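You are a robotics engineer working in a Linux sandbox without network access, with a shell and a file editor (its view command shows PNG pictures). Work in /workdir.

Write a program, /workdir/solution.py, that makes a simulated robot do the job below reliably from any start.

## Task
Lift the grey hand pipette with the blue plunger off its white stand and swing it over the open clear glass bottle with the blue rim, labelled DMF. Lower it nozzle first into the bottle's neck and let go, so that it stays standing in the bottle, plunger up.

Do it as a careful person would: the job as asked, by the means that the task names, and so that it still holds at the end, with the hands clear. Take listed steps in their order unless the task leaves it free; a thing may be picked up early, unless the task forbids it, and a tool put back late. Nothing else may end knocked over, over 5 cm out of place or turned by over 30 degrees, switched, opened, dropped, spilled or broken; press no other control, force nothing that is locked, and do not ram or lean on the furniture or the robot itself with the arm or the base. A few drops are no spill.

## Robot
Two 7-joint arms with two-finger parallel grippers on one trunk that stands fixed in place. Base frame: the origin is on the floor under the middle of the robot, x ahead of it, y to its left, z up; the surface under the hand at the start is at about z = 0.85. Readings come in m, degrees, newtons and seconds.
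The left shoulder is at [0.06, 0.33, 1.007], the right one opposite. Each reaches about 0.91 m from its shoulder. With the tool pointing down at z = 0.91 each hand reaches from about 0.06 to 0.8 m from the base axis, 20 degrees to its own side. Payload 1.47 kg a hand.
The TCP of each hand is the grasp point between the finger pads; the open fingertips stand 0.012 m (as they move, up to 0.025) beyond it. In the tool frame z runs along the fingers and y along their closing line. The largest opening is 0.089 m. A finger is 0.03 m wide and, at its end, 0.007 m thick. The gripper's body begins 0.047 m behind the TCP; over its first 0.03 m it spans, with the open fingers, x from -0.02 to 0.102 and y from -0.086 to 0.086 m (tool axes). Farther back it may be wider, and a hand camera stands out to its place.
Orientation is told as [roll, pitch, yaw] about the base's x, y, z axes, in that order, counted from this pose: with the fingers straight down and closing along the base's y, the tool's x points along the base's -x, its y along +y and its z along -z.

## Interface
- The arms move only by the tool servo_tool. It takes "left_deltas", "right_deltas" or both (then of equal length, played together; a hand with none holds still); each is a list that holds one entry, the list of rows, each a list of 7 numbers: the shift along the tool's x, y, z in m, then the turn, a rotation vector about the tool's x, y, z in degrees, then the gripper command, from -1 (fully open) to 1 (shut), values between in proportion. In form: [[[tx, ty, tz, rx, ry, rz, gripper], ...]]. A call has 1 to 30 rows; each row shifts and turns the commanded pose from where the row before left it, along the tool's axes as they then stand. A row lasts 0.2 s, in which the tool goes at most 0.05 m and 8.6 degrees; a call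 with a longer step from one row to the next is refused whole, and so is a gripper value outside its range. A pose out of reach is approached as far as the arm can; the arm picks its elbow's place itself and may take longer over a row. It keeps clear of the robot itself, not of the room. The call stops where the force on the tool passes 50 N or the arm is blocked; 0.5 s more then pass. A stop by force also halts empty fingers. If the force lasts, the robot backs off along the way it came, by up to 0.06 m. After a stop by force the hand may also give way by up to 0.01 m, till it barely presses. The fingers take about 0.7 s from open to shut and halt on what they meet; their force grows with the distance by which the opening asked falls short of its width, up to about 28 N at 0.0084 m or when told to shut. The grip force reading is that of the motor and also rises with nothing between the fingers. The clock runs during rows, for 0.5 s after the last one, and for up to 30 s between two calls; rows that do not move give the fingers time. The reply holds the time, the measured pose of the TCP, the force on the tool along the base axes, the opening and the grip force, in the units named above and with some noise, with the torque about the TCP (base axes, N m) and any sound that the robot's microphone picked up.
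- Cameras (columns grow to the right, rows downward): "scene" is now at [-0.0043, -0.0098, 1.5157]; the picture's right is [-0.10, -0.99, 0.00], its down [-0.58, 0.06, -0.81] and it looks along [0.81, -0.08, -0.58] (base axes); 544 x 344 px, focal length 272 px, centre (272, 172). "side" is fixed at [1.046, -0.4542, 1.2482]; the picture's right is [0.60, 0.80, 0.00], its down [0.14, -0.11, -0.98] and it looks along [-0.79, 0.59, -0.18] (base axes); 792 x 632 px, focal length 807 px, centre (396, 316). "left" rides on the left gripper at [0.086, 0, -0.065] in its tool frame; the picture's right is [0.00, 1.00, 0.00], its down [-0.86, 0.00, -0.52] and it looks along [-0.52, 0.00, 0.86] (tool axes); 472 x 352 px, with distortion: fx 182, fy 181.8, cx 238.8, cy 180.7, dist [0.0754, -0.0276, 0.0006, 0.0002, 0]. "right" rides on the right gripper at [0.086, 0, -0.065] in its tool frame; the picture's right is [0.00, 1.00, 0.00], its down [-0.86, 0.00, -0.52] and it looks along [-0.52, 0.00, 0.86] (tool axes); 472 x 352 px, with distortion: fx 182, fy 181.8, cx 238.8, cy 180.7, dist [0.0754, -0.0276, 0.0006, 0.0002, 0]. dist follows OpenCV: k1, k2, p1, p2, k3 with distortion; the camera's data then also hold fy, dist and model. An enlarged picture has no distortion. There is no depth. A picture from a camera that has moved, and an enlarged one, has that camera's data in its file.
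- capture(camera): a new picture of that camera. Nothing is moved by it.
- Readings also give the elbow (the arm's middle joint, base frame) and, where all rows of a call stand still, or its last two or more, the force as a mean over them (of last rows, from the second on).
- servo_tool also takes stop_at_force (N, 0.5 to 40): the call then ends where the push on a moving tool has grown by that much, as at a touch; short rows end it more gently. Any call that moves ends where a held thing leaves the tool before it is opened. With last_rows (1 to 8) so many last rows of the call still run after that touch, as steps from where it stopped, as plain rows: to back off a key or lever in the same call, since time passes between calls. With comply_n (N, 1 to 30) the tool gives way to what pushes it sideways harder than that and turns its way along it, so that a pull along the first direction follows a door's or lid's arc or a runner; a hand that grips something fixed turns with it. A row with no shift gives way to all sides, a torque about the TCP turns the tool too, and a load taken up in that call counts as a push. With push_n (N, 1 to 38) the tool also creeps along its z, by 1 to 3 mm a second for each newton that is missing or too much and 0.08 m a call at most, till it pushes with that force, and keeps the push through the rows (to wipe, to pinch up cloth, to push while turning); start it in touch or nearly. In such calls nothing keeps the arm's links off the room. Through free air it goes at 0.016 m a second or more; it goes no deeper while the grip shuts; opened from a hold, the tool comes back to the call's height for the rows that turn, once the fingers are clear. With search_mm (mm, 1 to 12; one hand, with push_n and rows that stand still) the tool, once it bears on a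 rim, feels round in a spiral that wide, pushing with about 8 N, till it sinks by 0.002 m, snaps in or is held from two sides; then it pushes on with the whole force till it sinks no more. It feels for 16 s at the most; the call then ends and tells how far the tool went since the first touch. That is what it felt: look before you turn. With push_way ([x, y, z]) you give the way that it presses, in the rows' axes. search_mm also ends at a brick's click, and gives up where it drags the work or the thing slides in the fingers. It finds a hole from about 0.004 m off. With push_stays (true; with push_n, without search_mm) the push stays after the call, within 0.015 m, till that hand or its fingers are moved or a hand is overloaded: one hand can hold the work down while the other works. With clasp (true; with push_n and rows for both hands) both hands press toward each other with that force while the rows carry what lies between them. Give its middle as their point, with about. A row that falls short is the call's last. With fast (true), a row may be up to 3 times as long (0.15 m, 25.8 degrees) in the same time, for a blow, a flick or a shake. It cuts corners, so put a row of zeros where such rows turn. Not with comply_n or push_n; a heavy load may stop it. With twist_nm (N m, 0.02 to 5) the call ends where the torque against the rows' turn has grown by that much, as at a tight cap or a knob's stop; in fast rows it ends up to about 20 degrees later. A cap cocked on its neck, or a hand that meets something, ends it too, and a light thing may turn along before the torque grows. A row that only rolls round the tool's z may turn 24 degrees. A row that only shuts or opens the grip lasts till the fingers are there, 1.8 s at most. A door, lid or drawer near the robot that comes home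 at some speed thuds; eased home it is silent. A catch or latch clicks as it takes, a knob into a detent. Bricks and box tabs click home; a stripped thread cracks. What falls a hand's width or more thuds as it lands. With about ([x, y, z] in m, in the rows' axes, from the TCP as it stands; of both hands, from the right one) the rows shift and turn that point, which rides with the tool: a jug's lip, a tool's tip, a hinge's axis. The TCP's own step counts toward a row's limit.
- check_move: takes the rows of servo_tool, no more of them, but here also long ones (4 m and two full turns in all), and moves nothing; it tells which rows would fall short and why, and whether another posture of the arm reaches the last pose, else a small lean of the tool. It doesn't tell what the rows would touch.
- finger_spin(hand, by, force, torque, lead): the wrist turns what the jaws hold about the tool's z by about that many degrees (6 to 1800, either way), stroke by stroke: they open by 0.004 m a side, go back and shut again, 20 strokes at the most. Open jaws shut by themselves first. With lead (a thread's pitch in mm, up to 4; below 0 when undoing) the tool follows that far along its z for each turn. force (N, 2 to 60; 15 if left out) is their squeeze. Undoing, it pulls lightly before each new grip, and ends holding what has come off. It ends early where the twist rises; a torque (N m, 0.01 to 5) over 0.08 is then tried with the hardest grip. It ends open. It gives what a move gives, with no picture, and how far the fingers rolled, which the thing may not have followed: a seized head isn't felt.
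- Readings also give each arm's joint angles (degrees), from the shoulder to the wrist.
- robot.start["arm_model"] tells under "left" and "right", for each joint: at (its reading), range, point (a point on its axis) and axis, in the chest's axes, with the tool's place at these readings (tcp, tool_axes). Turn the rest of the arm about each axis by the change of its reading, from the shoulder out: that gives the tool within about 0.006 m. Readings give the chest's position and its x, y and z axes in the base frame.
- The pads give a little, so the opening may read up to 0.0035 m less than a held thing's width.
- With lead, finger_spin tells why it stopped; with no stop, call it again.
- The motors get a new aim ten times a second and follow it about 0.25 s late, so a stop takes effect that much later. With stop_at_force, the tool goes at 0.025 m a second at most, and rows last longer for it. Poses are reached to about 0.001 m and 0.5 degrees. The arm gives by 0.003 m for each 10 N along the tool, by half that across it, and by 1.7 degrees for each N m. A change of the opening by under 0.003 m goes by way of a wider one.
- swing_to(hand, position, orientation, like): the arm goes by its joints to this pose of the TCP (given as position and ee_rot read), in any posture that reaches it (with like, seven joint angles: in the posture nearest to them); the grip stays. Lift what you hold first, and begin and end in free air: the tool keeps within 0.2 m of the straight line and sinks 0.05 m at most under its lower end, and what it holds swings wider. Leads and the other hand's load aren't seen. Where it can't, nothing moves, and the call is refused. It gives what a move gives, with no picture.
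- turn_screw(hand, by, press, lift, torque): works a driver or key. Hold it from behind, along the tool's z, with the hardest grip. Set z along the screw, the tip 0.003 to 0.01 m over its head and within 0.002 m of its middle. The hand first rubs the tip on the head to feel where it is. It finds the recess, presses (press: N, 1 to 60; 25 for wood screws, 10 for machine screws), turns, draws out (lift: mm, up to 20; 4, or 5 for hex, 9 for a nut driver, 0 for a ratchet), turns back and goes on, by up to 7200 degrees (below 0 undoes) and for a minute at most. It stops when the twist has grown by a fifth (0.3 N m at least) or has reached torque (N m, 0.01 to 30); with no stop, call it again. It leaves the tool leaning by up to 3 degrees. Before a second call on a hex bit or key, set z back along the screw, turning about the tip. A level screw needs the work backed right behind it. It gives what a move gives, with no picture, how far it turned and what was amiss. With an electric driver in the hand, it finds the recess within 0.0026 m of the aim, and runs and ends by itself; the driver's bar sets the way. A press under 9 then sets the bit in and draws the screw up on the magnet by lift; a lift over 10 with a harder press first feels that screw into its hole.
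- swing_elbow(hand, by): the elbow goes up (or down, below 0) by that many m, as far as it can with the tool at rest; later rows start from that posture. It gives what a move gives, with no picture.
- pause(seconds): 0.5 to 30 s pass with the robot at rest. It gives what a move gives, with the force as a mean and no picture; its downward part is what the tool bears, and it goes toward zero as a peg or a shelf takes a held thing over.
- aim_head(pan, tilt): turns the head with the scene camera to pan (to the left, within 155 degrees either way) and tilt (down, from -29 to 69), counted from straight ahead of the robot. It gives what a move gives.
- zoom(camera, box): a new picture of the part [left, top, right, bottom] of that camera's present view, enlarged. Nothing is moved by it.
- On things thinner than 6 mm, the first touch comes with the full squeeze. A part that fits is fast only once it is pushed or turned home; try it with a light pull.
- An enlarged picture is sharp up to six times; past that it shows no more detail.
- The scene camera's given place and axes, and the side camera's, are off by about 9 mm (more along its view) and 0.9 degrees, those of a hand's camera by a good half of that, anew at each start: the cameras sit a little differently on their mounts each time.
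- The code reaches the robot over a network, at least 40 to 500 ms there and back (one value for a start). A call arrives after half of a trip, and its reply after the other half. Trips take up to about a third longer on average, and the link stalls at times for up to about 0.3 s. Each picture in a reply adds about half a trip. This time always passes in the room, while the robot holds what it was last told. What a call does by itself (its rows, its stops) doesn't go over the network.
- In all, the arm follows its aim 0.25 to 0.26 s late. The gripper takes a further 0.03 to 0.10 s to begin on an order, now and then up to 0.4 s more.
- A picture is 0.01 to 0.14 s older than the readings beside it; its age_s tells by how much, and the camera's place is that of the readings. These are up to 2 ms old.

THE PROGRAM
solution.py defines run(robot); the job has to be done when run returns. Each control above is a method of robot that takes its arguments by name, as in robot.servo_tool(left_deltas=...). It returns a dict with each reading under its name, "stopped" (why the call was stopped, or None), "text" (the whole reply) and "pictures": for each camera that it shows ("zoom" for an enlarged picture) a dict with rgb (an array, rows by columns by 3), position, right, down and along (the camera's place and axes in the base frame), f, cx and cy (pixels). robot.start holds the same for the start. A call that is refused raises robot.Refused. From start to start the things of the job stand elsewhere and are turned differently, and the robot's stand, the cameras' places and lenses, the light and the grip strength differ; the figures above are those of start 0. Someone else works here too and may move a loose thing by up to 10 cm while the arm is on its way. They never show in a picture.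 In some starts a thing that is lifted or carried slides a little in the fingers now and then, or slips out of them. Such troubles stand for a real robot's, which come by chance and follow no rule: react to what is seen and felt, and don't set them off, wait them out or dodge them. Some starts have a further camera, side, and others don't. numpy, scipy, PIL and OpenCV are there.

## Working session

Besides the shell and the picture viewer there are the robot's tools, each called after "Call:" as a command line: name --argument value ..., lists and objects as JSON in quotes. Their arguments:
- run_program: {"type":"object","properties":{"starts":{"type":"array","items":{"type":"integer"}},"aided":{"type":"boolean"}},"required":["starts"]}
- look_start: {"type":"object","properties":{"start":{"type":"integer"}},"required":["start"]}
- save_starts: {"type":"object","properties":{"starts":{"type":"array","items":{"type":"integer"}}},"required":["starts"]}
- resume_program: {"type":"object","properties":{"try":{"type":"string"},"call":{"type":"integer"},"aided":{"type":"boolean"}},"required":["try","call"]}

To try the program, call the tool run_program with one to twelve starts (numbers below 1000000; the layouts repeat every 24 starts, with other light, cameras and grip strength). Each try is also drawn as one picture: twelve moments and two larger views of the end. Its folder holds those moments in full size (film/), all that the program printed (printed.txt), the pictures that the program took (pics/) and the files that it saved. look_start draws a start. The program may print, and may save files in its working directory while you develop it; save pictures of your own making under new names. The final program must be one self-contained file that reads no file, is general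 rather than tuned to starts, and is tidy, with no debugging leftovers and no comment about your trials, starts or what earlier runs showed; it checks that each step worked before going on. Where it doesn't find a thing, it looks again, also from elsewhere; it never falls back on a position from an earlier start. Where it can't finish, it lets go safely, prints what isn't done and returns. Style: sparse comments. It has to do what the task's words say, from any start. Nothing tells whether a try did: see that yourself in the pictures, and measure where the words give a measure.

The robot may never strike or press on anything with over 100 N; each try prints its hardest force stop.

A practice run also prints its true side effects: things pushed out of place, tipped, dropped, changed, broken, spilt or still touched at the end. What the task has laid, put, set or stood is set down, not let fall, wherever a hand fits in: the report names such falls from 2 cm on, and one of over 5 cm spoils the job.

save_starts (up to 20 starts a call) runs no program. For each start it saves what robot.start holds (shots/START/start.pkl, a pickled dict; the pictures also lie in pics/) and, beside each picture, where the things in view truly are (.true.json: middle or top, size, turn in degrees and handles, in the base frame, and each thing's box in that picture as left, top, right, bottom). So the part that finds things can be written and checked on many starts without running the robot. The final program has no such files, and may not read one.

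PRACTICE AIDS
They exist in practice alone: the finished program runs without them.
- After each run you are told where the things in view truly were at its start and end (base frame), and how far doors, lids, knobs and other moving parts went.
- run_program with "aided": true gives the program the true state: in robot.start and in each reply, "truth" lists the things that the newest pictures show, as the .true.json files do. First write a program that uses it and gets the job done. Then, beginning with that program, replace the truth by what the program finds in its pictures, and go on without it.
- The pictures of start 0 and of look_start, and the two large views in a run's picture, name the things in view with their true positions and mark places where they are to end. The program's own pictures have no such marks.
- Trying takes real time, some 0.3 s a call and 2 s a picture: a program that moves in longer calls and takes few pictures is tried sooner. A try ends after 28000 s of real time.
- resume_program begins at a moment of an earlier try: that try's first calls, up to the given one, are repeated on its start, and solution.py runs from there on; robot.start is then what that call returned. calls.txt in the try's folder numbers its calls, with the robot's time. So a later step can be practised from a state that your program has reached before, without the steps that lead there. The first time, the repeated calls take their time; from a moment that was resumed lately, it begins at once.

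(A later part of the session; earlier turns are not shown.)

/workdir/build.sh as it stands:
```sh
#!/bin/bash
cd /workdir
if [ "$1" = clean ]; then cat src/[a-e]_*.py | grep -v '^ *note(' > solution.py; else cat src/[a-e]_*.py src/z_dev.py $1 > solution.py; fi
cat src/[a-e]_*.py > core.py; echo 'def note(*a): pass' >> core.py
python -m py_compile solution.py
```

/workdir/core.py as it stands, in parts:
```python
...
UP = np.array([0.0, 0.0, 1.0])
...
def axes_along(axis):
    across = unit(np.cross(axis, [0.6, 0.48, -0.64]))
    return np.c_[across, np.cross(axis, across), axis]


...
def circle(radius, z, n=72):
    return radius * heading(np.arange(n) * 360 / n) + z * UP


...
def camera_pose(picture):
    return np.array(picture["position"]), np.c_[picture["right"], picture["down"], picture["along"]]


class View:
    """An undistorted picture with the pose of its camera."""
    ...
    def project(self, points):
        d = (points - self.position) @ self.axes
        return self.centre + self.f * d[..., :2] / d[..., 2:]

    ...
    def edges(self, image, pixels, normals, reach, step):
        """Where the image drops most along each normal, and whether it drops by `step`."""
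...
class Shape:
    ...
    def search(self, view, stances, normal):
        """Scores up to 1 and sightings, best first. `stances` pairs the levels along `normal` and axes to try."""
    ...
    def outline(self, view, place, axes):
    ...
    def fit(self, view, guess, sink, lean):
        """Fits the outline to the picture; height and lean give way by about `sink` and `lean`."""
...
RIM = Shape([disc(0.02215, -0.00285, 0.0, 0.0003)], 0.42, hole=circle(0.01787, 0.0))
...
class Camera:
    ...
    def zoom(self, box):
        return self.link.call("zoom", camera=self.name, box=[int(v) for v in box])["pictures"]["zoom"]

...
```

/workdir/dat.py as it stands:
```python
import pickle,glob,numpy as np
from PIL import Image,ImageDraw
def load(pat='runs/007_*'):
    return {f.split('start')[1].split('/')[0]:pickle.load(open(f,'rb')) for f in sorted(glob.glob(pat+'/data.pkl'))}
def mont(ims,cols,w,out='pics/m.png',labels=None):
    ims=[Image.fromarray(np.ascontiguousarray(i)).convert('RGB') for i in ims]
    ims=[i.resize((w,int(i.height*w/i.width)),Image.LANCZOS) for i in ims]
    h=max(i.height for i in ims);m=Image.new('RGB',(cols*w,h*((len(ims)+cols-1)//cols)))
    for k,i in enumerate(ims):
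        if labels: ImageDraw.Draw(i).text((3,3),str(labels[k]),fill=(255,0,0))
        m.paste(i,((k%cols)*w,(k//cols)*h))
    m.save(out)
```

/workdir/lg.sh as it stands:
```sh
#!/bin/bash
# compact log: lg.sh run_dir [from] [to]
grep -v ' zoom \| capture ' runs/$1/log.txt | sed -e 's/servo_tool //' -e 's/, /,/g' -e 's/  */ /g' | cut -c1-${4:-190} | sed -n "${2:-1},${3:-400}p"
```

```bash
cd /workdir && for s in 5 16 21; do echo == $s; ./lg.sh 027_start$s 1 4000 150 | grep -v 'watch\|TEXT\|find\|pick ' | grep -B5 'SETBACK the pipette slipped\|SETBACK the pipette did' | sed -e 's/q\[[^]]*\] //' ; done
```

```text
== 5
79 t=98.1 r [0.3417,-0.1972,0.8773] [0.2,1.9,27.6] F[0.6,0.2,-0.4] w0.0206 27.9 
80 t=101.2 r [0.3487,-0.1898,1.1348] [-0.2,1.0,27.1] F[-0.6,0.5,-0.1] w0.0206 27.8 
81 t=103.4 r [0.4301,-0.1009,1.1751] [-0.2,1.0,27.1] F[0.3,-0.1,-0.8] w0.0206 27.8 
82 t=108.6 r [0.4315,-0.1032,1.2135] [-0.1,31.0,-69.2] F[0.1,-0.4,-1.2] w0.0206 27.9 
83 t=112.4 r [0.4257,-0.1017,1.2416] [0.1,51.6,-137.3] F[-0.7,0.8,-0.3] w0.0 23.1 stopped in row 17 (right hand): the held
 # SETBACK the pipette slipped out of the fingers
--
108 t=142.4 l [0.4318,-0.0582,1.1358] [-0.1,4.6,-119.6] F[-0.4,-0.8,0.5] w0.0452 0.1 
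110 t=144.8 l [0.4316,-0.059,1.1354] [0.3,4.9,-120.0] F[-0.3,-0.6,0.6] w0.0452 0.1 
111 t=156.2 l [0.4313,-0.0585,0.8765] [0.0,5.4,-119.5] F[0.3,0.5,0.1] w0.0452 0.1 
112 t=157.6 l [0.4314,-0.0585,0.8765] [0.0,5.3,-119.5] F[0.9,-0.2,0.0] w0.021 27.6 
113 t=160.7 l [0.4402,-0.0543,1.135] [0.0,5.0,-119.6] F[-0.6,-0.8,-0.2] w0.0 23.0 heard=thud
 # SETBACK the pipette slipped out of the fingers
== 16
82 t=82.8 r [0.6,-0.1267,1.1353] [0.1,1.2,-179.8] F[0.1,0.3,-0.4] w0.0449 0.0 
84 t=85.5 r [0.5999,-0.1267,1.1354] [0.1,1.2,-179.8] F[0.3,-0.4,0.3] w0.0449 0.2 
85 t=96.8 r [0.602,-0.1261,0.8792] [0.0,1.1,179.7] F[-0.3,0.5,0.4] w0.0449 0.0 
86 t=98.2 r [0.602,-0.1262,0.8792] [0.0,1.2,179.7] F[0.7,-0.5,-0.1] w0.0206 23.1 
87 t=100.2 r [0.5997,-0.1257,1.0092] [-0.4,1.0,179.7] F[0.0,-0.8,0.9] w0.0 14.5 stopped in row 7 (right hand): the held thing 
 # SETBACK the pipette slipped out of the fingers
== 21
29 t=32.4 l [0.4952,-0.17,1.0337] [-145.5,89.9,34.1] F[0.8,-1.1,0.3] w0.0453 0.1 
31 t=34.2 l [0.4952,-0.1701,1.0336] [-147.2,89.9,32.4] F[0.2,0.4,-0.8] w0.0202 28.3 
32 t=35.5 l [0.4953,-0.1701,1.0381] [-165.5,89.9,14.7] F[0.5,-0.7,0.5] w0.0202 27.3 
 # hold -0.225 0.026 -0.001 aside -0.097 -0.035
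 # hold -0.144 0.026 -0.001 aside -0.107 -0.016
 # SETBACK the pipette did not come up with the fingers
--
103 t=122.8 r [0.4666,-0.0937,1.1345] [0.1,-1.0,-127.1] F[0.8,0.2,-0.5] w0.0452 0.0 
105 t=126.0 r [0.4665,-0.0951,1.1353] [0.0,-1.8,-127.2] F[-0.2,-0.3,0.0] w0.0452 0.0 
106 t=137.2 r [0.4667,-0.0945,0.8831] [0.1,-1.2,-127.6] F[-0.5,-0.6,2.1] w0.0452 0.0 stopped in row 27 (right hand): the forc
107 t=138.6 r [0.467,-0.0941,0.884] [0.2,-1.1,-127.7] F[-0.3,-0.6,2.7] w0.0208 28.1 
108 t=141.0 r [0.4672,-0.0934,1.0468] [-0.1,-2.1,-127.1] F[-0.4,0.2,0.0] w0.0 22.6 stopped in row 9 (right hand): the held t
 # SETBACK the pipette slipped out of the fingers
--
140 t=186.4 l [0.4303,-0.056,1.135] [-0.1,6.0,-138.0] F[0.3,-0.4,-0.2] w0.046 0.0 
141 t=197.6 l [0.4303,-0.0559,0.8782] [-0.1,6.0,-138.0] F[0.6,-0.4,-0.1] w0.046 0.2 
142 t=199.0 l [0.4303,-0.056,0.8784] [-0.1,6.0,-138.0] F[0.2,0.0,0.4] w0.0207 27.9 
143 t=202.3 l [0.435,-0.0563,1.137] [0.1,4.5,-137.1] F[-0.2,-0.8,-2.3] w0.0207 27.6 
144 t=204.6 l [0.4307,0.0968,1.1756] [0.3,4.8,-137.4] F[0.4,0.3,-0.2] w0.0 23.0 stopped in row 9 (left hand): the held thing 
 # SETBACK the pipette slipped out of the fingers
--
173 t=243.3 l [0.4225,0.0184,1.1348] [-0.1,4.7,-136.0] F[1.2,0.8,0.2] w0.046 0.0 
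175 t=245.9 l [0.4228,0.0174,1.1353] [0.3,6.2,-136.0] F[0.2,-0.3,-0.1] w0.046 0.0 
176 t=257.1 l [0.4215,0.0187,0.8786] [-0.2,5.9,-136.0] F[0.8,0.0,0.2] w0.046 0.0 
177 t=258.6 l [0.4215,0.0187,0.8787] [-0.2,5.8,-136.0] F[0.0,0.3,0.4] w0.0207 28.3 
178 t=261.8 l [0.4222,0.0178,1.1342] [0.1,5.5,-136.0] F[0.6,-0.6,-0.2] w0.0 22.7 heard=thud
 # SETBACK the pipette slipped out of the fingers
--
210 t=303.8 l [0.3963,-0.0091,1.135] [0.0,5.8,-132.9] F[-0.1,0.2,-0.8] w0.0453 0.1 
212 t=306.5 l [0.3965,-0.0107,1.1348] [0.0,5.8,-133.4] F[-0.8,0.0,-0.4] w0.0453 0.1 
213 t=317.7 l [0.3982,-0.009,0.8785] [0.2,6.2,-132.9] F[-1.1,-0.2,0.5] w0.0453 0.0 
214 t=319.2 l [0.3983,-0.0091,0.8786] [0.2,6.1,-132.9] F[-0.2,-0.1,-0.3] w0.0204 28.3 
215 t=321.2 l [0.3976,-0.0126,1.0169] [0.7,4.1,-133.5] F[0.0,-0.5,1.6] w0.0001 22.9 stopped in row 8 (left hand): the held thi
 # SETBACK the pipette slipped out of the fingers
```

```bash
cd /workdir && ./build.sh && cat > sm.sh <<'E'
#!/bin/bash
# summary of holds and setbacks: sm.sh run_prefix
for d in runs/$1_start*; do echo -n "${d#*start}: "; awk '/# hold [-0-9]/{k=sprintf("(%.0f %.0f %.0f)",$3,$4*1000,$5*1000); if(k!=p) printf "%s ",k; p=k} /SETBACK/{sub(/.*SETBACK /,""); printf "[%s] ",$0} /# delivery/{d=$4" "$5" "$6} /# aim/{gsub(/[][]/," "); a=a sprintf(" %.1f",sqrt($3*$3+$4*$4))} END{print " | "d" | aim"a}' $d/log.txt; done
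E
chmod +x sm.sh
```

```text
(no output)
```

Call:
run_program --starts '[2016,2017,2018,2019,2020,2021,2022,2023,2024,2025,2026,2027]'

```text
start 2016: the program ran to its end; ended at 73 s after 55 calls; force stops 0; side effects: none; picture: runs/028_start2016/film.png
truly, at the start (base frame, m): hand pipette middle [0.5, -0.07, 0.985], turned -90.0 degrees; glass bottle middle [0.688, 0.023, 0.921], turned -115.0 degrees; pipette plunger middle [0.5, -0.07, 1.096], slid to -0.0 (shut 0.0, open 0.014); pipette stand middle [0.5, -0.07, 0.959], turned -90.0 degrees; tube cap middle [0.65, -0.366, 0.964], turned 175.0 degrees; sample pot cap middle [0.619, 0.104, 0.901], turned -90.0 degrees
truly, at the end (base frame, m): hand pipette middle [0.688, 0.023, 0.946], turned -92.0 degrees; glass bottle middle [0.688, 0.023, 0.921], turned -115.0 degrees; pipette plunger middle [0.704, 0.023, 1.055], slid to -0.0 (shut 0.0, open 0.014); glass vial middle [0.67, 0.189, 0.943], turned -77.0 degrees; sample pot cap middle [0.619, 0.104, 0.901], turned -90.0 degrees; pipette stand middle [0.499, -0.071, 0.959], turned -89.0 degrees; sample pot middle [0.619, 0.104, 0.877], turned -90.0 degrees; vial rack middle [0.701, 0.265, 0.93], turned -90.0 degrees; used pipette tip middle [0.567, 0.193, 0.853], turned -160.0 degrees; bottle cap middle [0.825, 0.038, 0.862], turned -90.0 degrees
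truly, parts that move: pipette plunger slides from 0 (shut) to 14 (open) mm: -0 at the start, -0 to -0 on the way, -0 at the end; tip drawer slides from 0 (shut) to 380 (open) mm: 0 at the start, 0 to 0 on the way, 0 at the end; shaker dial turns from 0 (shut) to 140 (open) degrees: 0 at the start, 0 to 0 on the way, 0 at the end
Done: the pipette stands in the bottle.

start 2017: the program ran to its end; ended at 63 s after 54 calls; force stops 0; side effects: none; picture: runs/028_start2017/film.png
truly, at the start (base frame, m): hand pipette middle [0.5, -0.07, 0.985], turned -90.0 degrees; glass bottle middle [0.561, 0.291, 0.921], turned 88.0 degrees; pipette plunger middle [0.5, -0.07, 1.096], slid to -0.0 (shut 0.0, open 0.014); pipette stand middle [0.5, -0.07, 0.959], turned -90.0 degrees; sample pot cap middle [0.619, 0.104, 0.901], turned -90.0 degrees
truly, at the end (base frame, m): hand pipette middle [0.567, 0.293, 0.944], turned -88.0 degrees; glass bottle middle [0.561, 0.291, 0.921], turned 88.0 degrees; pipette plunger middle [0.541, 0.284, 1.051], slid to -0.0 (shut 0.0, open 0.014); glass vial middle [0.67, 0.253, 0.943], turned -75.0 degrees; glass vial middle [0.67, 0.27, 0.943], turned -62.0 degrees; glass vial middle [0.67, 0.237, 0.943], turned -88.0 degrees; glass vial middle [0.67, 0.286, 0.943], turned -99.0 degrees; glass vial middle [0.67, 0.221, 0.943], turned -101.0 degrees; glass vial middle [0.67, 0.302, 0.943], turned -86.0 degrees; glass vial middle [0.67, 0.205, 0.943], turned -64.0 degrees; glass vial middle [0.67, 0.318, 0.943], turned -73.0 degrees; glass vial middle [0.67, 0.189, 0.943], turned -77.0 degrees; glass vial middle [0.67, 0.334, 0.943], turned -110.0 degrees; glass vial middle [0.691, 0.253, 0.943], turned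 -72.0 degrees; glass vial middle [0.691, 0.27, 0.943], turned -109.0 degrees; glass vial middle [0.691, 0.237, 0.943], turned -85.0 degrees
truly, parts that move: pipette plunger slides from 0 (shut) to 14 (open) mm: -0 at the start, -0 to -0 on the way, -0 at the end; tip drawer slides from 0 (shut) to 380 (open) mm: 0 at the start, 0 to 0 on the way, 0 at the end
Done: the pipette stands in the bottle.

start 2018: the program ran to its end; ended at 63 s after 53 calls; force stops 0; side effects: none; picture: runs/028_start2018/film.png
truly, at the start (base frame, m): hand pipette middle [0.5, -0.17, 0.985], turned -90.0 degrees; glass bottle middle [0.846, 0.124, 0.921], turned -38.0 degrees; pipette plunger middle [0.5, -0.17, 1.096], slid to -0.0 (shut 0.0, open 0.014); pipette stand middle [0.5, -0.17, 0.959], turned -90.0 degrees
truly, at the end (base frame, m): hand pipette middle [0.843, 0.122, 0.945], turned -96.0 degrees; glass bottle middle [0.846, 0.124, 0.921], turned -38.0 degrees; pipette plunger middle [0.863, 0.132, 1.053], slid to -0.0 (shut 0.0, open 0.014); glass vial middle [0.732, 0.137, 0.943], turned -79.0 degrees; glass vial middle [0.732, 0.153, 0.943], turned -66.0 degrees; glass vial middle [0.732, 0.17, 0.943], turned -103.0 degrees; glass vial middle [0.711, 0.137, 0.943], turned -82.0 degrees; glass vial middle [0.711, 0.153, 0.943], turned -69.0 degrees; glass vial middle [0.732, 0.186, 0.943], turned -90.0 degrees; shaker dial middle [0.949, 0.123, 0.976], turned to 0.0 degrees (shut 0.0, open 140.0); glass vial middle [0.711, 0.17, 0.943], turned -106.0 degrees; glass vial middle [0.732, 0.202, 0.943], turned -77.0 degrees; glass vial middle [0.711, 0.186, 0.943], turned -93.0 degrees; glass vial middle [0.691, 0.137, 0.943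], turned -85.0 degrees; glass vial middle [0.691, 0.153, 0.943], turned -72.0 degrees; glass vial middle [0.691, 0.17, 0.943], turned -109.0 degrees
truly, parts that move: pipette plunger slides from 0 (shut) to 14 (open) mm: -0 at the start, -0 to -0 on the way, -0 at the end; tip drawer slides from 0 (shut) to 380 (open) mm: 0 at the start, 0 to 0 on the way, 0 at the end; shaker dial turns from 0 (shut) to 140 (open) degrees: 0 at the start, 0 to 0 on the way, 0 at the end
Done: the pipette stands in the bottle.

start 2019: the program ran to its end; ended at 66 s after 52 calls; force stops 0; side effects: none; picture: runs/028_start2019/film.png
truly, at the start (base frame, m): hand pipette middle [0.5, -0.12, 0.985], turned -90.0 degrees; glass bottle middle [0.72, 0.022, 0.921], turned -29.0 degrees; pipette plunger middle [0.5, -0.12, 1.096], slid to -0.0 (shut 0.0, open 0.014); sample pot cap middle [0.619, 0.054, 0.901], turned -90.0 degrees; glass vial middle [0.67, 0.139, 0.943], turned -77.0 degrees; glass vial middle [0.67, 0.155, 0.943], turned -64.0 degrees; pipette stand middle [0.5, -0.12, 0.959], turned -90.0 degrees; glass vial middle [0.67, 0.171, 0.943], turned -101.0 degrees; glass vial middle [0.67, 0.187, 0.943], turned -88.0 degrees; used pipette tip middle [0.567, 0.143, 0.853], turned -160.0 degrees; glass vial middle [0.67, 0.204, 0.943], turned -75.0 degrees; glass vial middle [0.67, 0.22, 0.943], turned -62.0 degrees; glass vial middle [0.67, 0.236, 0.943], turned -99.0 degrees; sample pot middle [0.619, 0.054, 0.877], turned -90.0 degrees; glass vial middle [0.691, 0.187, 0.943], turned -85.0 degrees; glass vial middle [0.67, 0.252, 0.943], turned -86.0 degrees
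truly, at the end (base frame, m): hand pipette middle [0.718, 0.021, 0.946], turned -104.0 degrees; glass bottle middle [0.72, 0.022, 0.921], turned -29.0 degrees; pipette plunger middle [0.732, 0.012, 1.055], slid to -0.0 (shut 0.0, open 0.014); glass vial middle [0.67, 0.139, 0.943], turned -77.0 degrees; glass vial middle [0.67, 0.155, 0.943], turned -64.0 degrees; glass vial middle [0.67, 0.171, 0.943], turned -101.0 degrees; sample pot cap middle [0.619, 0.054, 0.901], turned -90.0 degrees; glass vial middle [0.67, 0.187, 0.943], turned -88.0 degrees; glass vial middle [0.691, 0.187, 0.943], turned -85.0 degrees; glass vial middle [0.711, 0.187, 0.943], turned -82.0 degrees; glass vial middle [0.732, 0.187, 0.943], turned -79.0 degrees; glass vial middle [0.67, 0.204, 0.943], turned -75.0 degrees; glass vial middle [0.691, 0.204, 0.943], turned -72.0 degrees; glass vial middle [0.711, 0.204, 0.943], turned -69.0 degrees; glass vial middle [0.732, 0.204, 0.943], turned -66.0 degrees; glass vial middle [0.67, 0.22, 0.943], turned -62.0 degrees
truly, parts that move: pipette plunger slides from 0 (shut) to 14 (open) mm: -0 at the start, -0 to -0 on the way, -0 at the end; tip drawer slides from 0 (shut) to 380 (open) mm: 0 at the start, 0 to 0 on the way, 0 at the end
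Done: the pipette stands in the bottle.

start 2020: the program ran to its end; ended at 197 s after 156 calls; force stops 0; side effects: none; picture: runs/028_start2020/film.png
truly, at the start (base frame, m): hand pipette middle [0.55, -0.12, 0.985], turned -90.0 degrees; glass bottle middle [0.659, -0.132, 0.921], turned -2.0 degrees; pipette plunger middle [0.55, -0.12, 1.096], slid to -0.0 (shut 0.0, open 0.014); pipette stand middle [0.55, -0.12, 0.959], turned -90.0 degrees
truly, at the end (base frame, m): hand pipette middle [0.55, -0.12, 0.985], turned -90.0 degrees; glass bottle middle [0.659, -0.132, 0.921], turned -2.0 degrees; pipette plunger middle [0.55, -0.12, 1.096], slid to -0.0 (shut 0.0, open 0.014); pipette stand middle [0.55, -0.12, 0.959], turned -90.0 degrees; sample pot cap middle [0.669, 0.054, 0.901], turned -90.0 degrees
truly, parts that move: pipette plunger slides from 0 (shut) to 14 (open) mm: -0 at the start, -0 to -0 on the way, -0 at the end
Setback: the bottle was not seen.
Setback: the bottle was not seen.
Setback: the bottle was not seen.
Setback: the bottle was not seen.
Not done: the pipette does not stand in the bottle.

start 2021: the program ran to its end; ended at 72 s after 51 calls; force stops 0; side effects: none; picture: runs/028_start2021/film.png
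truly, at the start (base frame, m): hand pipette middle [0.5, -0.17, 0.985], turned -90.0 degrees; glass bottle middle [0.613, -0.086, 0.921], turned 88.0 degrees; pipette plunger middle [0.5, -0.17, 1.096], slid to -0.0 (shut 0.0, open 0.014); pipette stand middle [0.5, -0.17, 0.959], turned -90.0 degrees; sample pot cap middle [0.619, 0.004, 0.901], turned -90.0 degrees; used pipette tip middle [0.567, 0.093, 0.853], turned -160.0 degrees
truly, at the end (base frame, m): hand pipette middle [0.615, -0.085, 0.946], turned -101.0 degrees; glass bottle middle [0.613, -0.086, 0.921], turned 88.0 degrees; pipette plunger middle [0.623, -0.079, 1.056], slid to -0.0 (shut 0.0, open 0.014); pipette stand middle [0.5, -0.17, 0.959], turned -90.0 degrees; sample pot cap middle [0.619, 0.004, 0.901], turned -90.0 degrees; sample pot middle [0.619, 0.004, 0.877], turned -90.0 degrees; used pipette tip middle [0.567, 0.093, 0.853], turned -160.0 degrees; vial rack middle [0.701, 0.165, 0.93], turned -90.0 degrees
truly, parts that move: pipette plunger slides from 0 (shut) to 14 (open) mm: -0 at the start, -0 to -0 on the way, -0 at the end; tip drawer slides from 0 (shut) to 380 (open) mm: 0 at the start, 0 to 0 on the way, 0 at the end; shaker dial turns from 0 (shut) to 140 (open) degrees: 0 at the start, 0 to 0 on the way, 0 at the end
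Done: the pipette stands in the bottle.

start 2022: the program ran to its end; ended at 83 s after 52 calls; force stops 0; side effects: none; picture: runs/028_start2022/film.png
truly, at the start (base frame, m): hand pipette middle [0.55, -0.07, 0.985], turned -90.0 degrees; glass bottle middle [0.738, -0.039, 0.921], turned 91.0 degrees; pipette plunger middle [0.55, -0.07, 1.096], slid to -0.0 (shut 0.0, open 0.014); pipette stand middle [0.55, -0.07, 0.959], turned -90.0 degrees; sample pot cap middle [0.669, 0.104, 0.901], turned -90.0 degrees
truly, at the end (base frame, m): hand pipette middle [0.739, -0.035, 0.945], turned -158.0 degrees; glass bottle middle [0.738, -0.039, 0.921], turned 91.0 degrees; pipette plunger middle [0.737, -0.059, 1.052], slid to -0.0 (shut 0.0, open 0.014); sample pot cap middle [0.669, 0.104, 0.901], turned -90.0 degrees; pipette stand middle [0.55, -0.07, 0.959], turned -90.0 degrees; sample pot middle [0.669, 0.104, 0.877], turned -90.0 degrees; vial rack middle [0.751, 0.265, 0.93], turned -90.0 degrees; bottle cap middle [0.875, 0.038, 0.862], turned -90.0 degrees; used pipette tip middle [0.617, 0.193, 0.853], turned -160.0 degrees
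truly, parts that move: pipette plunger slides from 0 (shut) to 14 (open) mm: -0 at the start, -0 to -0 on the way, -0 at the end; tip drawer slides from 0 (shut) to 380 (open) mm: 0 at the start, 0 to 0 on the way, 0 at the end; shaker dial turns from 0 (shut) to 140 (open) degrees: 0 at the start, 0 to 0 on the way, 0 at the end
Done: the pipette stands in the bottle.

start 2023: the program ran to its end; ended at 65 s after 52 calls; force stops 0; side effects: none; picture: runs/028_start2023/film.png
truly, at the start (base frame, m): hand pipette middle [0.55, -0.17, 0.985], turned -90.0 degrees; glass bottle middle [0.605, 0.191, 0.921], turned -2.0 degrees; pipette plunger middle [0.55, -0.17, 1.096], slid to -0.0 (shut 0.0, open 0.014)
truly, at the end (base frame, m): hand pipette middle [0.604, 0.19, 0.946], turned -105.0 degrees; glass bottle middle [0.605, 0.191, 0.921], turned -2.0 degrees; pipette plunger middle [0.591, 0.188, 1.056], slid to -0.0 (shut 0.0, open 0.014); glass vial middle [0.72, 0.186, 0.943], turned -99.0 degrees; glass vial middle [0.72, 0.202, 0.943], turned -86.0 degrees; glass vial middle [0.72, 0.17, 0.943], turned -62.0 degrees; glass vial middle [0.72, 0.218, 0.943], turned -73.0 degrees; glass vial middle [0.72, 0.153, 0.943], turned -75.0 degrees; glass vial middle [0.72, 0.234, 0.943], turned -110.0 degrees; glass vial middle [0.72, 0.137, 0.943], turned -88.0 degrees; glass vial middle [0.72, 0.121, 0.943], turned -101.0 degrees; glass vial middle [0.72, 0.105, 0.943], turned -64.0 degrees; glass vial middle [0.741, 0.186, 0.943], turned -96.0 degrees; glass vial middle [0.741, 0.202, 0.943], turned -83.0 degrees; glass vial middle [0.741, 0.17, 0.943], turned -109.0 degrees; glass vial middle [0.741, 0.218, 0.943], turned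 -70.0 degrees
truly, parts that move: pipette plunger slides from 0 (shut) to 14 (open) mm: -0 at the start, -0 to -0 on the way, -0 at the end; tip drawer slides from 0 (shut) to 380 (open) mm: 0 at the start, 0 to 0 on the way, 0 at the end
Done: the pipette stands in the bottle.

start 2024: the program ran to its end; ended at 66 s after 51 calls; force stops 0; side effects: none; picture: runs/028_start2024/film.png
truly, at the start (base frame, m): hand pipette middle [0.55, -0.12, 0.985], turned -90.0 degrees; glass bottle middle [0.784, 0.007, 0.921], turned 44.0 degrees; pipette plunger middle [0.55, -0.12, 1.096], slid to -0.0 (shut 0.0, open 0.014); pipette stand middle [0.55, -0.12, 0.959], turned -90.0 degrees
truly, at the end (base frame, m): hand pipette middle [0.782, 0.006, 0.946], turned -100.0 degrees; glass bottle middle [0.784, 0.007, 0.921], turned 44.0 degrees; pipette plunger middle [0.793, 0.02, 1.055], slid to -0.0 (shut 0.0, open 0.014); glass vial middle [0.72, 0.139, 0.943], turned -77.0 degrees; glass vial middle [0.72, 0.155, 0.943], turned -64.0 degrees; glass vial middle [0.72, 0.171, 0.943], turned -101.0 degrees; sample pot cap middle [0.669, 0.054, 0.901], turned -90.0 degrees; glass vial middle [0.72, 0.187, 0.943], turned -88.0 degrees; glass vial middle [0.741, 0.187, 0.943], turned -85.0 degrees; glass vial middle [0.761, 0.187, 0.943], turned -82.0 degrees; glass vial middle [0.782, 0.187, 0.943], turned -79.0 degrees; glass vial middle [0.72, 0.203, 0.943], turned -75.0 degrees; glass vial middle [0.741, 0.203, 0.943], turned -72.0 degrees; glass vial middle [0.761, 0.203, 0.943], turned -69.0 degrees; glass vial middle [0.782, 0.203, 0.943], turned -66.0 degrees; glass vial middle [0.72, 0.22, 0.943], turned -62.0 degrees
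truly, parts that move: pipette plunger slides from 0 (shut) to 14 (open) mm: -0 at the start, -0 to -0 on the way, -0 at the end; tip drawer slides from 0 (shut) to 380 (open) mm: 0 at the start, 0 to 0 on the way, 0 at the end
Done: the pipette stands in the bottle.

start 2025: the program ran to its end; ended at 62 s after 56 calls; force stops 0; side effects: none; picture: runs/028_start2025/film.png
truly, at the start (base frame, m): hand pipette middle [0.5, -0.12, 0.985], turned -90.0 degrees; glass bottle middle [0.688, -0.043, 0.921], turned -60.0 degrees; pipette plunger middle [0.5, -0.12, 1.096], slid to -0.0 (shut 0.0, open 0.014); pipette stand middle [0.5, -0.12, 0.959], turned -90.0 degrees; sample pot cap middle [0.619, 0.054, 0.901], turned -90.0 degrees; glass vial middle [0.67, 0.139, 0.943], turned -77.0 degrees; glass vial middle [0.67, 0.155, 0.943], turned -64.0 degrees; glass vial middle [0.67, 0.171, 0.943], turned -101.0 degrees; glass vial middle [0.67, 0.187, 0.943], turned -88.0 degrees; used pipette tip middle [0.567, 0.143, 0.853], turned -160.0 degrees; glass vial middle [0.67, 0.203, 0.943], turned -75.0 degrees; sample pot middle [0.619, 0.054, 0.877], turned -90.0 degrees
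truly, at the end (base frame, m): hand pipette middle [0.685, -0.042, 0.945], turned -95.0 degrees; glass bottle middle [0.688, -0.043, 0.921], turned -60.0 degrees; pipette plunger middle [0.705, -0.05, 1.054], slid to -0.0 (shut 0.0, open 0.014); glass vial middle [0.67, 0.139, 0.943], turned -77.0 degrees; sample pot cap middle [0.619, 0.054, 0.901], turned -90.0 degrees; glass vial middle [0.67, 0.155, 0.943], turned -64.0 degrees; pipette stand middle [0.5, -0.12, 0.959], turned -90.0 degrees; glass vial middle [0.67, 0.171, 0.943], turned -101.0 degrees; glass vial middle [0.67, 0.187, 0.943], turned -88.0 degrees; sample pot middle [0.619, 0.054, 0.877], turned -90.0 degrees; glass vial middle [0.67, 0.203, 0.943], turned -75.0 degrees; vial rack middle [0.701, 0.215, 0.93], turned -90.0 degrees; used pipette tip middle [0.567, 0.143, 0.853], turned -160.0 degrees; bottle cap middle [0.825, -0.012, 0.862], turned -90.0 degrees
truly, parts that move: pipette plunger slides from 0 (shut) to 14 (open) mm: -0 at the start, -0 to -0 on the way, -0 at the end; tip drawer slides from 0 (shut) to 380 (open) mm: 0 at the start, 0 to 0 on the way, 0 at the end; shaker dial turns from 0 (shut) to 140 (open) degrees: 0 at the start, 0 to 0 on the way, 0 at the end
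Done: the pipette stands in the bottle.

start 2026: the program ran to its end; ended at 78 s after 52 calls; force stops 0; side effects: none; picture: runs/028_start2026/film.png
truly, at the start (base frame, m): hand pipette middle [0.55, -0.12, 0.985], turned -90.0 degrees; glass bottle middle [0.748, -0.001, 0.921], turned 99.0 degrees; pipette plunger middle [0.55, -0.12, 1.096], slid to -0.0 (shut 0.0, open 0.014); pipette stand middle [0.55, -0.12, 0.959], turned -90.0 degrees; sample pot cap middle [0.669, 0.054, 0.901], turned -90.0 degrees; used pipette tip middle [0.617, 0.143, 0.853], turned -160.0 degrees; glass vial middle [0.72, 0.139, 0.943], turned -77.0 degrees; glass vial middle [0.72, 0.155, 0.943], turned -64.0 degrees; glass vial middle [0.72, 0.171, 0.943], turned -101.0 degrees
truly, at the end (base frame, m): hand pipette middle [0.749, -0.002, 0.946], turned -86.0 degrees; glass bottle middle [0.748, -0.001, 0.921], turned 99.0 degrees; pipette plunger middle [0.736, -0.011, 1.055], slid to -0.0 (shut 0.0, open 0.014); glass vial middle [0.72, 0.139, 0.943], turned -77.0 degrees; glass vial middle [0.72, 0.155, 0.943], turned -64.0 degrees; sample pot cap middle [0.669, 0.054, 0.901], turned -90.0 degrees; glass vial middle [0.72, 0.171, 0.943], turned -101.0 degrees; pipette stand middle [0.55, -0.12, 0.959], turned -90.0 degrees; sample pot middle [0.669, 0.054, 0.877], turned -90.0 degrees; vial rack middle [0.751, 0.215, 0.93], turned -90.0 degrees; used pipette tip middle [0.617, 0.143, 0.853], turned -160.0 degrees; bottle cap middle [0.875, -0.012, 0.862], turned -90.0 degrees; shaker dial middle [0.999, 0.173, 0.976], turned to 0.0 degrees (shut 0.0, open 140.0)
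truly, parts that move: pipette plunger slides from 0 (shut) to 14 (open) mm: -0 at the start, -0 to -0 on the way, -0 at the end; tip drawer slides from 0 (shut) to 380 (open) mm: 0 at the start, 0 to 0 on the way, 0 at the end; shaker dial turns from 0 (shut) to 140 (open) degrees: 0 at the start, 0 to 0 on the way, 0 at the end
Done: the pipette stands in the bottle.

start 2027: the program ran to its end; ended at 74 s after 55 calls; force stops 0; side effects: none; picture: runs/028_start2027/film.png
truly, at the start (base frame, m): hand pipette middle [0.5, -0.17, 0.985], turned -90.0 degrees; glass bottle middle [0.836, 0.031, 0.921], turned 136.0 degrees; pipette plunger middle [0.5, -0.17, 1.096], slid to -0.0 (shut 0.0, open 0.014); sample pot cap middle [0.619, 0.004, 0.901], turned -90.0 degrees; glass vial middle [0.67, 0.089, 0.943], turned -77.0 degrees; glass vial middle [0.67, 0.105, 0.943], turned -64.0 degrees; glass vial middle [0.67, 0.121, 0.943], turned -101.0 degrees; used pipette tip middle [0.567, 0.093, 0.853], turned -160.0 degrees; glass vial middle [0.67, 0.137, 0.943], turned -88.0 degrees; glass vial middle [0.67, 0.154, 0.943], turned -75.0 degrees; glass vial middle [0.67, 0.17, 0.943], turned -62.0 degrees; glass vial middle [0.67, 0.186, 0.943], turned -99.0 degrees; pipette stand middle [0.5, -0.17, 0.959], turned -90.0 degrees; glass vial middle [0.67, 0.202, 0.943], turned -86.0 degrees; glass vial middle [0.691, 0.137, 0.943], turned -85.0 degrees; sample pot middle [0.619, 0.004, 0.877], turned -90.0 degrees
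truly, at the end (base frame, m): hand pipette middle [0.84, 0.033, 0.945], turned -118.0 degrees; glass bottle middle [0.836, 0.031, 0.921], turned 137.0 degrees; pipette plunger middle [0.819, 0.021, 1.052], slid to -0.0 (shut 0.0, open 0.014); glass vial middle [0.732, 0.137, 0.943], turned -79.0 degrees; glass vial middle [0.67, 0.089, 0.943], turned -77.0 degrees; glass vial middle [0.711, 0.137, 0.943], turned -82.0 degrees; glass vial middle [0.67, 0.105, 0.943], turned -64.0 degrees; glass vial middle [0.732, 0.154, 0.943], turned -66.0 degrees; glass vial middle [0.691, 0.137, 0.943], turned -85.0 degrees; glass vial middle [0.67, 0.121, 0.943], turned -101.0 degrees; glass vial middle [0.711, 0.154, 0.943], turned -69.0 degrees; shaker dial middle [0.949, 0.123, 0.976], turned to 0.0 degrees (shut 0.0, open 140.0); glass vial middle [0.732, 0.17, 0.943], turned -103.0 degrees; glass vial middle [0.691, 0.154, 0.943], turned -72.0 degrees; glass vial middle [0.67, 0.137, 0.943], turned -88.0 degrees; glass vial middle [0.711, 0.17, 0.943], turned -106.0 degrees
truly, parts that move: pipette plunger slides from 0 (shut) to 14 (open) mm: -0 at the start, -0 to -0 on the way, -0 at the end; tip drawer slides from 0 (shut) to 380 (open) mm: 0 at the start, 0 to 0 on the way, 0 at the end; shaker dial turns from 0 (shut) to 140 (open) degrees: 0 at the start, 0 to 0 on the way, 0 at the end
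Done: the pipette stands in the bottle.
```

```bash
cd /workdir && ./sm.sh 028; ./lg.sh 028_start2020 1 62 170
```

```text
2016: (-0 32 -1) (0 32 -1)  | -10.0 0.0 0.0 | aim 0.7 1.9
2017: (0 31 -0) (0 16 -10) (-1 15 -10) (0 16 -13) (0 16 -12) (0 16 -13)  | 30.0 0.0 0.0 | aim 1.5 0.8
2018: (1 32 0)  | 0.0 0.0 0.0 | aim 2.1 1.8
2019: (0 31 -1)  | 0.0 0.0 0.0 | aim 1.4 2.4
2020: [the bottle was not seen] [the bottle was not seen] [the bottle was not seen] [the bottle was not seen]  |  | aim
2021: (0 31 0) (0 30 0) (0 31 0) (0 31 -0) (0 31 0)  | -20.0 0.0 0.0 | aim 0.1 3.7
2022: (1 31 2) (1 30 1) (1 31 1) (1 31 0) (1 31 1)  | -40.0 0.0 0.0 | aim 1.3 2.3
2023: (0 31 -0) (0 32 -1) (1 31 -0) (1 32 -0)  | 0.0 0.0 0.0 | aim 1.0 0.4
2024: (0 30 -0) (0 31 -0) (1 30 -1) (0 29 -2)  | 0.0 0.0 0.0 | aim 3.1 0.3
2025: (0 30 -0) (1 30 -1)  | -20.0 0.0 0.0 | aim 0.8 2.2
2026: (0 30 -1) (1 30 -1) (1 30 -0) (1 31 -1)  | 0.0 0.0 0.0 | aim 2.7 1.2
2027: (0 32 1) (0 15 -1) (0 15 -2) (0 14 -6) (0 15 -5)  | 0.0 0.0 0.0 | aim 4.6 2.8
1 t=3.1 l [0.3377,0.4316,1.3234] [0.3,-39.8,-18.1] q[67,-69,-20,103,-42,102,-169] F[-1.2,0.6,0.3] w0.0081 0.1 
2 t=6.3 r [0.3349,-0.4302,1.3245] [0.0,-40.1,17.9] q[71,-70,-19,102,-44,104,-167] F[0.1,0.8,-0.8] w0.0079 0.0 
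3 t=7.9 aim_head {'pan': 0,'tilt': 38}
 # find scene False 1 0.949 [ 0.5658 -0.1214 1.063 ] [0. 0. 1.] 0.963
 # find left True 1 0.66 [ 0.6538 -0.1438 0.9862] [-0. 0. 1.] 0.863
 # plans [(-0.975,64,0.0),(0.0366,88,-18.0)]
 # find left True 1 0.667 [ 0.6534 -0.1433 0.9865] [0. 0. 1.] 0.825
 # watch left 6.527 0.05
18 t=21.0 swing_to r [0.4262,-0.1009,1.2519] [-0.2,59.9,-165.2] q[83,-48,-24,130,-67,60,62] F[0.0,0.0,-1.1] w0.0079 0.0 
19 t=23.7 r [0.4418,-0.0819,1.2113] [0.3,70.3,162.4] q[73,-24,-10,124,-76,80,98] F[-0.1,-0.3,-0.6] w0.0079 0.1 
20 t=25.5 r [0.4418,-0.082,1.2114] [0.3,70.3,162.3] q[73,-24,-10,124,-76,80,98] F[0.1,-0.1,-0.7] w0.0887 0.1 
22 t=27.3 r [0.4418,-0.082,1.2114] [0.3,70.3,162.3] q[73,-24,-10,124,-76,80,98] F[-0.3,-0.6,0.0] w0.0451 0.0 
 # calibrate 1.0 [ 3.6333 1.0097 -11.1116]
 # find right False 1 0.974 [ 0.5501 -0.1204 1.0655] [-0. -0. 1.] 0.7
 # facing 0.0 0.884
 # find right True 1 0.54 [ 0.6608 -0.1329 0.9922] [-0. 0. 1.] 0.662
29 t=33.0 r [0.3338,-0.0536,1.2392] [178.0,83.2,-61.9] q[75,13,5,97,-78,139,112] F[-0.6,-1.0,-0.8] w0.0451 0.0 
 # find right True 1 0.409 [ 0.6479 -0.1296 1.004 ] [0. 0. 1.] 0.45
32 t=36.2 r [0.3308,-0.228,1.2368] [-179.3,83.0,-29.5] q[81,-49,1,154,-90,113,104] F[0.4,0.0,-0.3] w0.0451 0.0 
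 # find right True 1 0.441 [ 0.6619 -0.1332 0.9925] [-0. 0. 1.] 0.438
35 t=40.1 r [0.4147,0.0908,1.241] [-179.4,82.9,0.9] q[82,-6,-8,119,-104,78,115] F[0.3,0.1,-0.1] w0.0451 0.0 
 # find right True 1 0.675 [ 0.6587 -0.1315 0.9946] [-0. 0. 1.] 0.6
 # SETBACK the bottle was not seen
38 t=42.1 r [0.4148,0.0907,1.2412] [-179.4,82.9,0.9] q[82,-6,-8,119,-104,78,115] F[-0.8,0.9,0.2] w0.0526 0.0 
39 t=46.1 r [0.3289,-0.2275,1.2374] [177.5,83.1,-32.6] q[82,-49,1,154,-90,113,103] F[-0.7,0.5,-0.5] w0.0518 0.0 
40 t=48.6 r [0.334,-0.0543,1.24] [180.0,83.3,-60.2] q[74,13,5,97,-78,139,112] F[-0.1,-0.2,-0.7] w0.0518 0.1 
41 t=52.1 r [0.4418,-0.08,1.2121] [-0.1,70.5,161.9] q[72,-23,-9,124,-76,80,99] F[0.2,-0.9,0.0] w0.0518 0.1 
42 t=53.5 r [0.442,-0.0798,1.2414] [-0.1,70.5,161.8] q[72,-23,-8,120,-74,81,95] F[-0.8,-0.3,0.2] w0.0518 0.0 
43 t=58.0 swing_to r [0.3369,-0.431,1.3239] [-0.1,-40.0,18.1] q[5,-12,-36,67,-157,-94,-43] F[0.3,0.2,0.4] w0.0518 0.1 
44 t=59.2 aim_head {'pan': 0,'tilt': 38}
 # find scene False 1 0.948 [ 0.5657 -0.1214 1.0631] [0. 0. 1.] 0.963
 # find left True 1 0.669 [ 0.654 -0.1441 0.9861] [-0. 0. 1.] 0.85
 # plans [(-0.975,64,0.0),(0.0367,88,-18.0)]
 # find left True 1 0.68 [ 0.6534 -0.1429 0.9867] [0. 0. 1.] 0.85
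 # watch left 0.388 0.003
59 t=71.1 swing_to r [0.4254,-0.1009,1.2527] [0.1,60.2,-164.6] q[83,-49,-24,130,-68,60,62] F[0.2,0.1,1.2] w0.0518 0.0 
60 t=73.8 r [0.4421,-0.0815,1.2114] [0.2,69.9,161.8] q[73,-23,-10,124,-75,80,98] F[-0.3,0.2,0.1] w0.0518 0.0 
61 t=75.2 r [0.4421,-0.0816,1.2114] [0.2,69.9,161.8] q[73,-23,-10,124,-75,80,98] F[-0.1,0.4,1.0] w0.0452 0.0 
 # find right False 1 0.975 [ 0.5498 -0.1203 1.0656] [-0. -0. 1.] 0.688
 # facing 0.0 0.889
 # find right True 1 0.555 [ 0.6604 -0.1328 0.9924] [-0. 0. 1.] 0.662
67 t=80.5 r [0.3328,-0.0535,1.2379] [-180.0,83.2,-60.0] q[75,13,4,97,-78,139,112] F[-1.0,-0.2,0.0] w0.0452 0.0 
 # find right True 1 0.401 [ 0.6493 -0.1301 1.003 ] [0. 0. 1.] 0.475
70 t=83.6 r [0.332,-0.2284,1.2399] [179.0,82.9,-30.8] q[81,-50,1,154,-91,113,103] F[0.4,1.0,-1.2] w0.0452 0.0 
 # find right True 1 0.444 [ 0.658 -0.1334 0.9955] [-0. 0. 1.] 0.425
73 t=87.5 r [0.4147,0.0897,1.2407] [179.1,83.0,-1.1] q[83,-6,-9,119,-104,79,115] F[-0.4,-0.5,0.0] w0.0452 0.1 
 # find right True 1 0.667 [ 0.6586 -0.1317 0.9943] [-0. 0. 1.] 0.588
 # SETBACK the bottle was not seen
76 t=89.8 r [0.4146,0.0895,1.2407] [179.0,83.1,-1.2] q[83,-6,-9,119,-104,79,115] F[-0.8,0.2,-1.0] w0.0519 0.0 
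77 t=93.7 r [0.3334,-0.2283,1.2376] [-177.0,82.9,-26.8] q[81,-50,1,154,-91,112,104] F[0.1,0.3,0.5] w0.0519 0.1 
78 t=96.2 r [0.3325,-0.0536,1.238] [179.2,83.0,-60.8] q[75,13,4,97,-78,139,112] F[-0.2,-0.4,-0.3] w0.0519 0.0 
79 t=99.8 r [0.4426,-0.0824,1.2095] [0.6,69.8,162.3] q[72,-23,-9,124,-75,80,98] F[-0.1,0.9,-0.2] w0.0519 0.0 
80 t=101.1 r [0.4433,-0.0821,1.2421] [-0.9,69.7,160.9] q[72,-23,-8,120,-74,81,94] F[-0.9,-0.1,0.8] w0.0519 0.1 
81 t=105.5 swing_to r [0.337,-0.4311,1.3236] [-0.1,-40.3,18.0] q[6,-12,-37,68,-157,-94,-43] F[0.3,0.4,0.3] w0.0519 0.1 
82 t=106.7 aim_head {'pan': 0,'tilt': 38}
 # find scene False 1 0.948 [ 0.5656 -0.1214 1.0632] [0. 0. 1.] 0.963
 # find left True 1 0.669 [ 0.6537 -0.1436 0.9863] [-0. 0. 1.] 0.863
 # plans [(-0.975,64,0.0),(0.0366,88,-18.0)]
 # find left True 1 0.668 [ 0.6537 -0.1437 0.9863] [-0. 0. 1.] 0.85
 # watch left 0.213 0.003
97 t=119.1 swing_to r [0.4255,-0.1009,1.2521] [-0.1,60.3,-165.1] q[83,-49,-24,130,-68,60,62] F[0.5,0.4,0.3] w0.0519 0.2 
98 t=121.9 r [0.4429,-0.0808,1.2105] [0.6,69.8,162.8] q[74,-23,-10,124,-75,80,98] F[0.0,0.1,0.4] w0.0519 0.1 
```

```bash
cd /workdir && cat > /tmp/rv.py <<'E'
import sys; sys.path.insert(0,'/workdir')
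from core import *
import glob,json
from dat import mont
from PIL import Image
def load(f):
    c=json.load(open(f[:-4]+'.json'));c['rgb']=np.array(Image.open(f).convert('RGB'));return c
ims=[]
for f in sorted(glob.glob('runs/028_start2020/pics/*zoom.png')):
    n=int(f.split('/')[-1][:3])
    if not 24<n<48: continue
    c=load(f);p,a=camera_pose(c);V=View(c,p,a)
    if V.f<600: continue
    fo=RIM.search(V,[(.992,UP)],UP)
    if not fo: continue
    s=max((RIM.fit(V,g,.002,1e-5) for _,g in fo[:3]),key=lambda s:s.met)
    pts,nn=RIM.outline(V,s.place,axes_along(s.axis));uv=V.project(s.place+pts@axes_along(s.axis).T)
    sc=V.f/np.linalg.norm(s.place-p)
    seen,ok=V.edges(V.chroma,uv,nn,max(2,.0006*sc),22)
    im=c['rgb'].copy();m=V.project(s.place).astype(int);x0,y0=max(0,m[0]-110),max(0,m[1]-82)
    im=cv2.resize(im[y0:y0+164,x0:x0+220],None,fx=2,fy=2)
    im2=im.copy()
    for u,w,o in zip(uv,seen,ok): cv2.circle(im2,tuple(((u-[x0,y0])*2+.5).round().astype(int)),2,((0,255,0) if np.linalg.norm(u-w)<max(1,.0004*sc) else (255,255,0)) if o else (255,0,0),-1)
    ims+=[im,im2];print(f,V.f,s,p)
mont(ims[:8],4,440)
E
python /tmp/rv.py
```

```text
runs/028_start2020/pics/029_zoom.png 1038.8 Sighting(place=array([ 0.67012561, -0.1353899 ,  0.98585962]), axis=array([-1.21934349e-09,  4.00801079e-10,  1.00000000e+00]), met=np.float64(0.5875)) [ 0.4123 -0.0727  1.3141]
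runs/028_start2020/pics/030_zoom.png 667.1 Sighting(place=array([ 0.60180568, -0.13686718,  0.9918468 ]), axis=array([-9.12429202e-10,  2.18712188e-10,  1.00000000e+00]), met=np.float64(0.2)) [ 0.4123 -0.0727  1.3141]
runs/028_start2020/pics/032_zoom.png 1092.1 Sighting(place=array([ 0.67020691, -0.13532557,  0.98573531]), axis=array([-1.96392685e-09,  9.66420773e-10,  1.00000000e+00]), met=np.float64(0.6625)) [ 0.4123 -0.0727  1.3141]
runs/028_start2020/pics/036_zoom.png 1119.7 Sighting(place=array([ 0.65487877, -0.13994826,  1.00247608]), axis=array([2.56257650e-09, 4.68195408e-10, 1.00000000e+00]), met=np.float64(0.4625)) [0.297  0.0098 1.3171]
runs/028_start2020/pics/039_zoom.png 1119.7 Sighting(place=array([ 0.67145533, -0.13889224,  0.99231323]), axis=array([-6.04653576e-09,  1.18080138e-09,  1.00000000e+00]), met=np.float64(0.4375)) [ 0.2668 -0.1913  1.3146]
runs/028_start2020/pics/043_zoom.png 1119.7 Sighting(place=array([ 0.67007508, -0.13044601,  0.99310219]), axis=array([-5.17970749e-09,  3.23373360e-09,  1.00000000e+00]), met=np.float64(0.6)) [0.3407 0.0896 1.3189]
```

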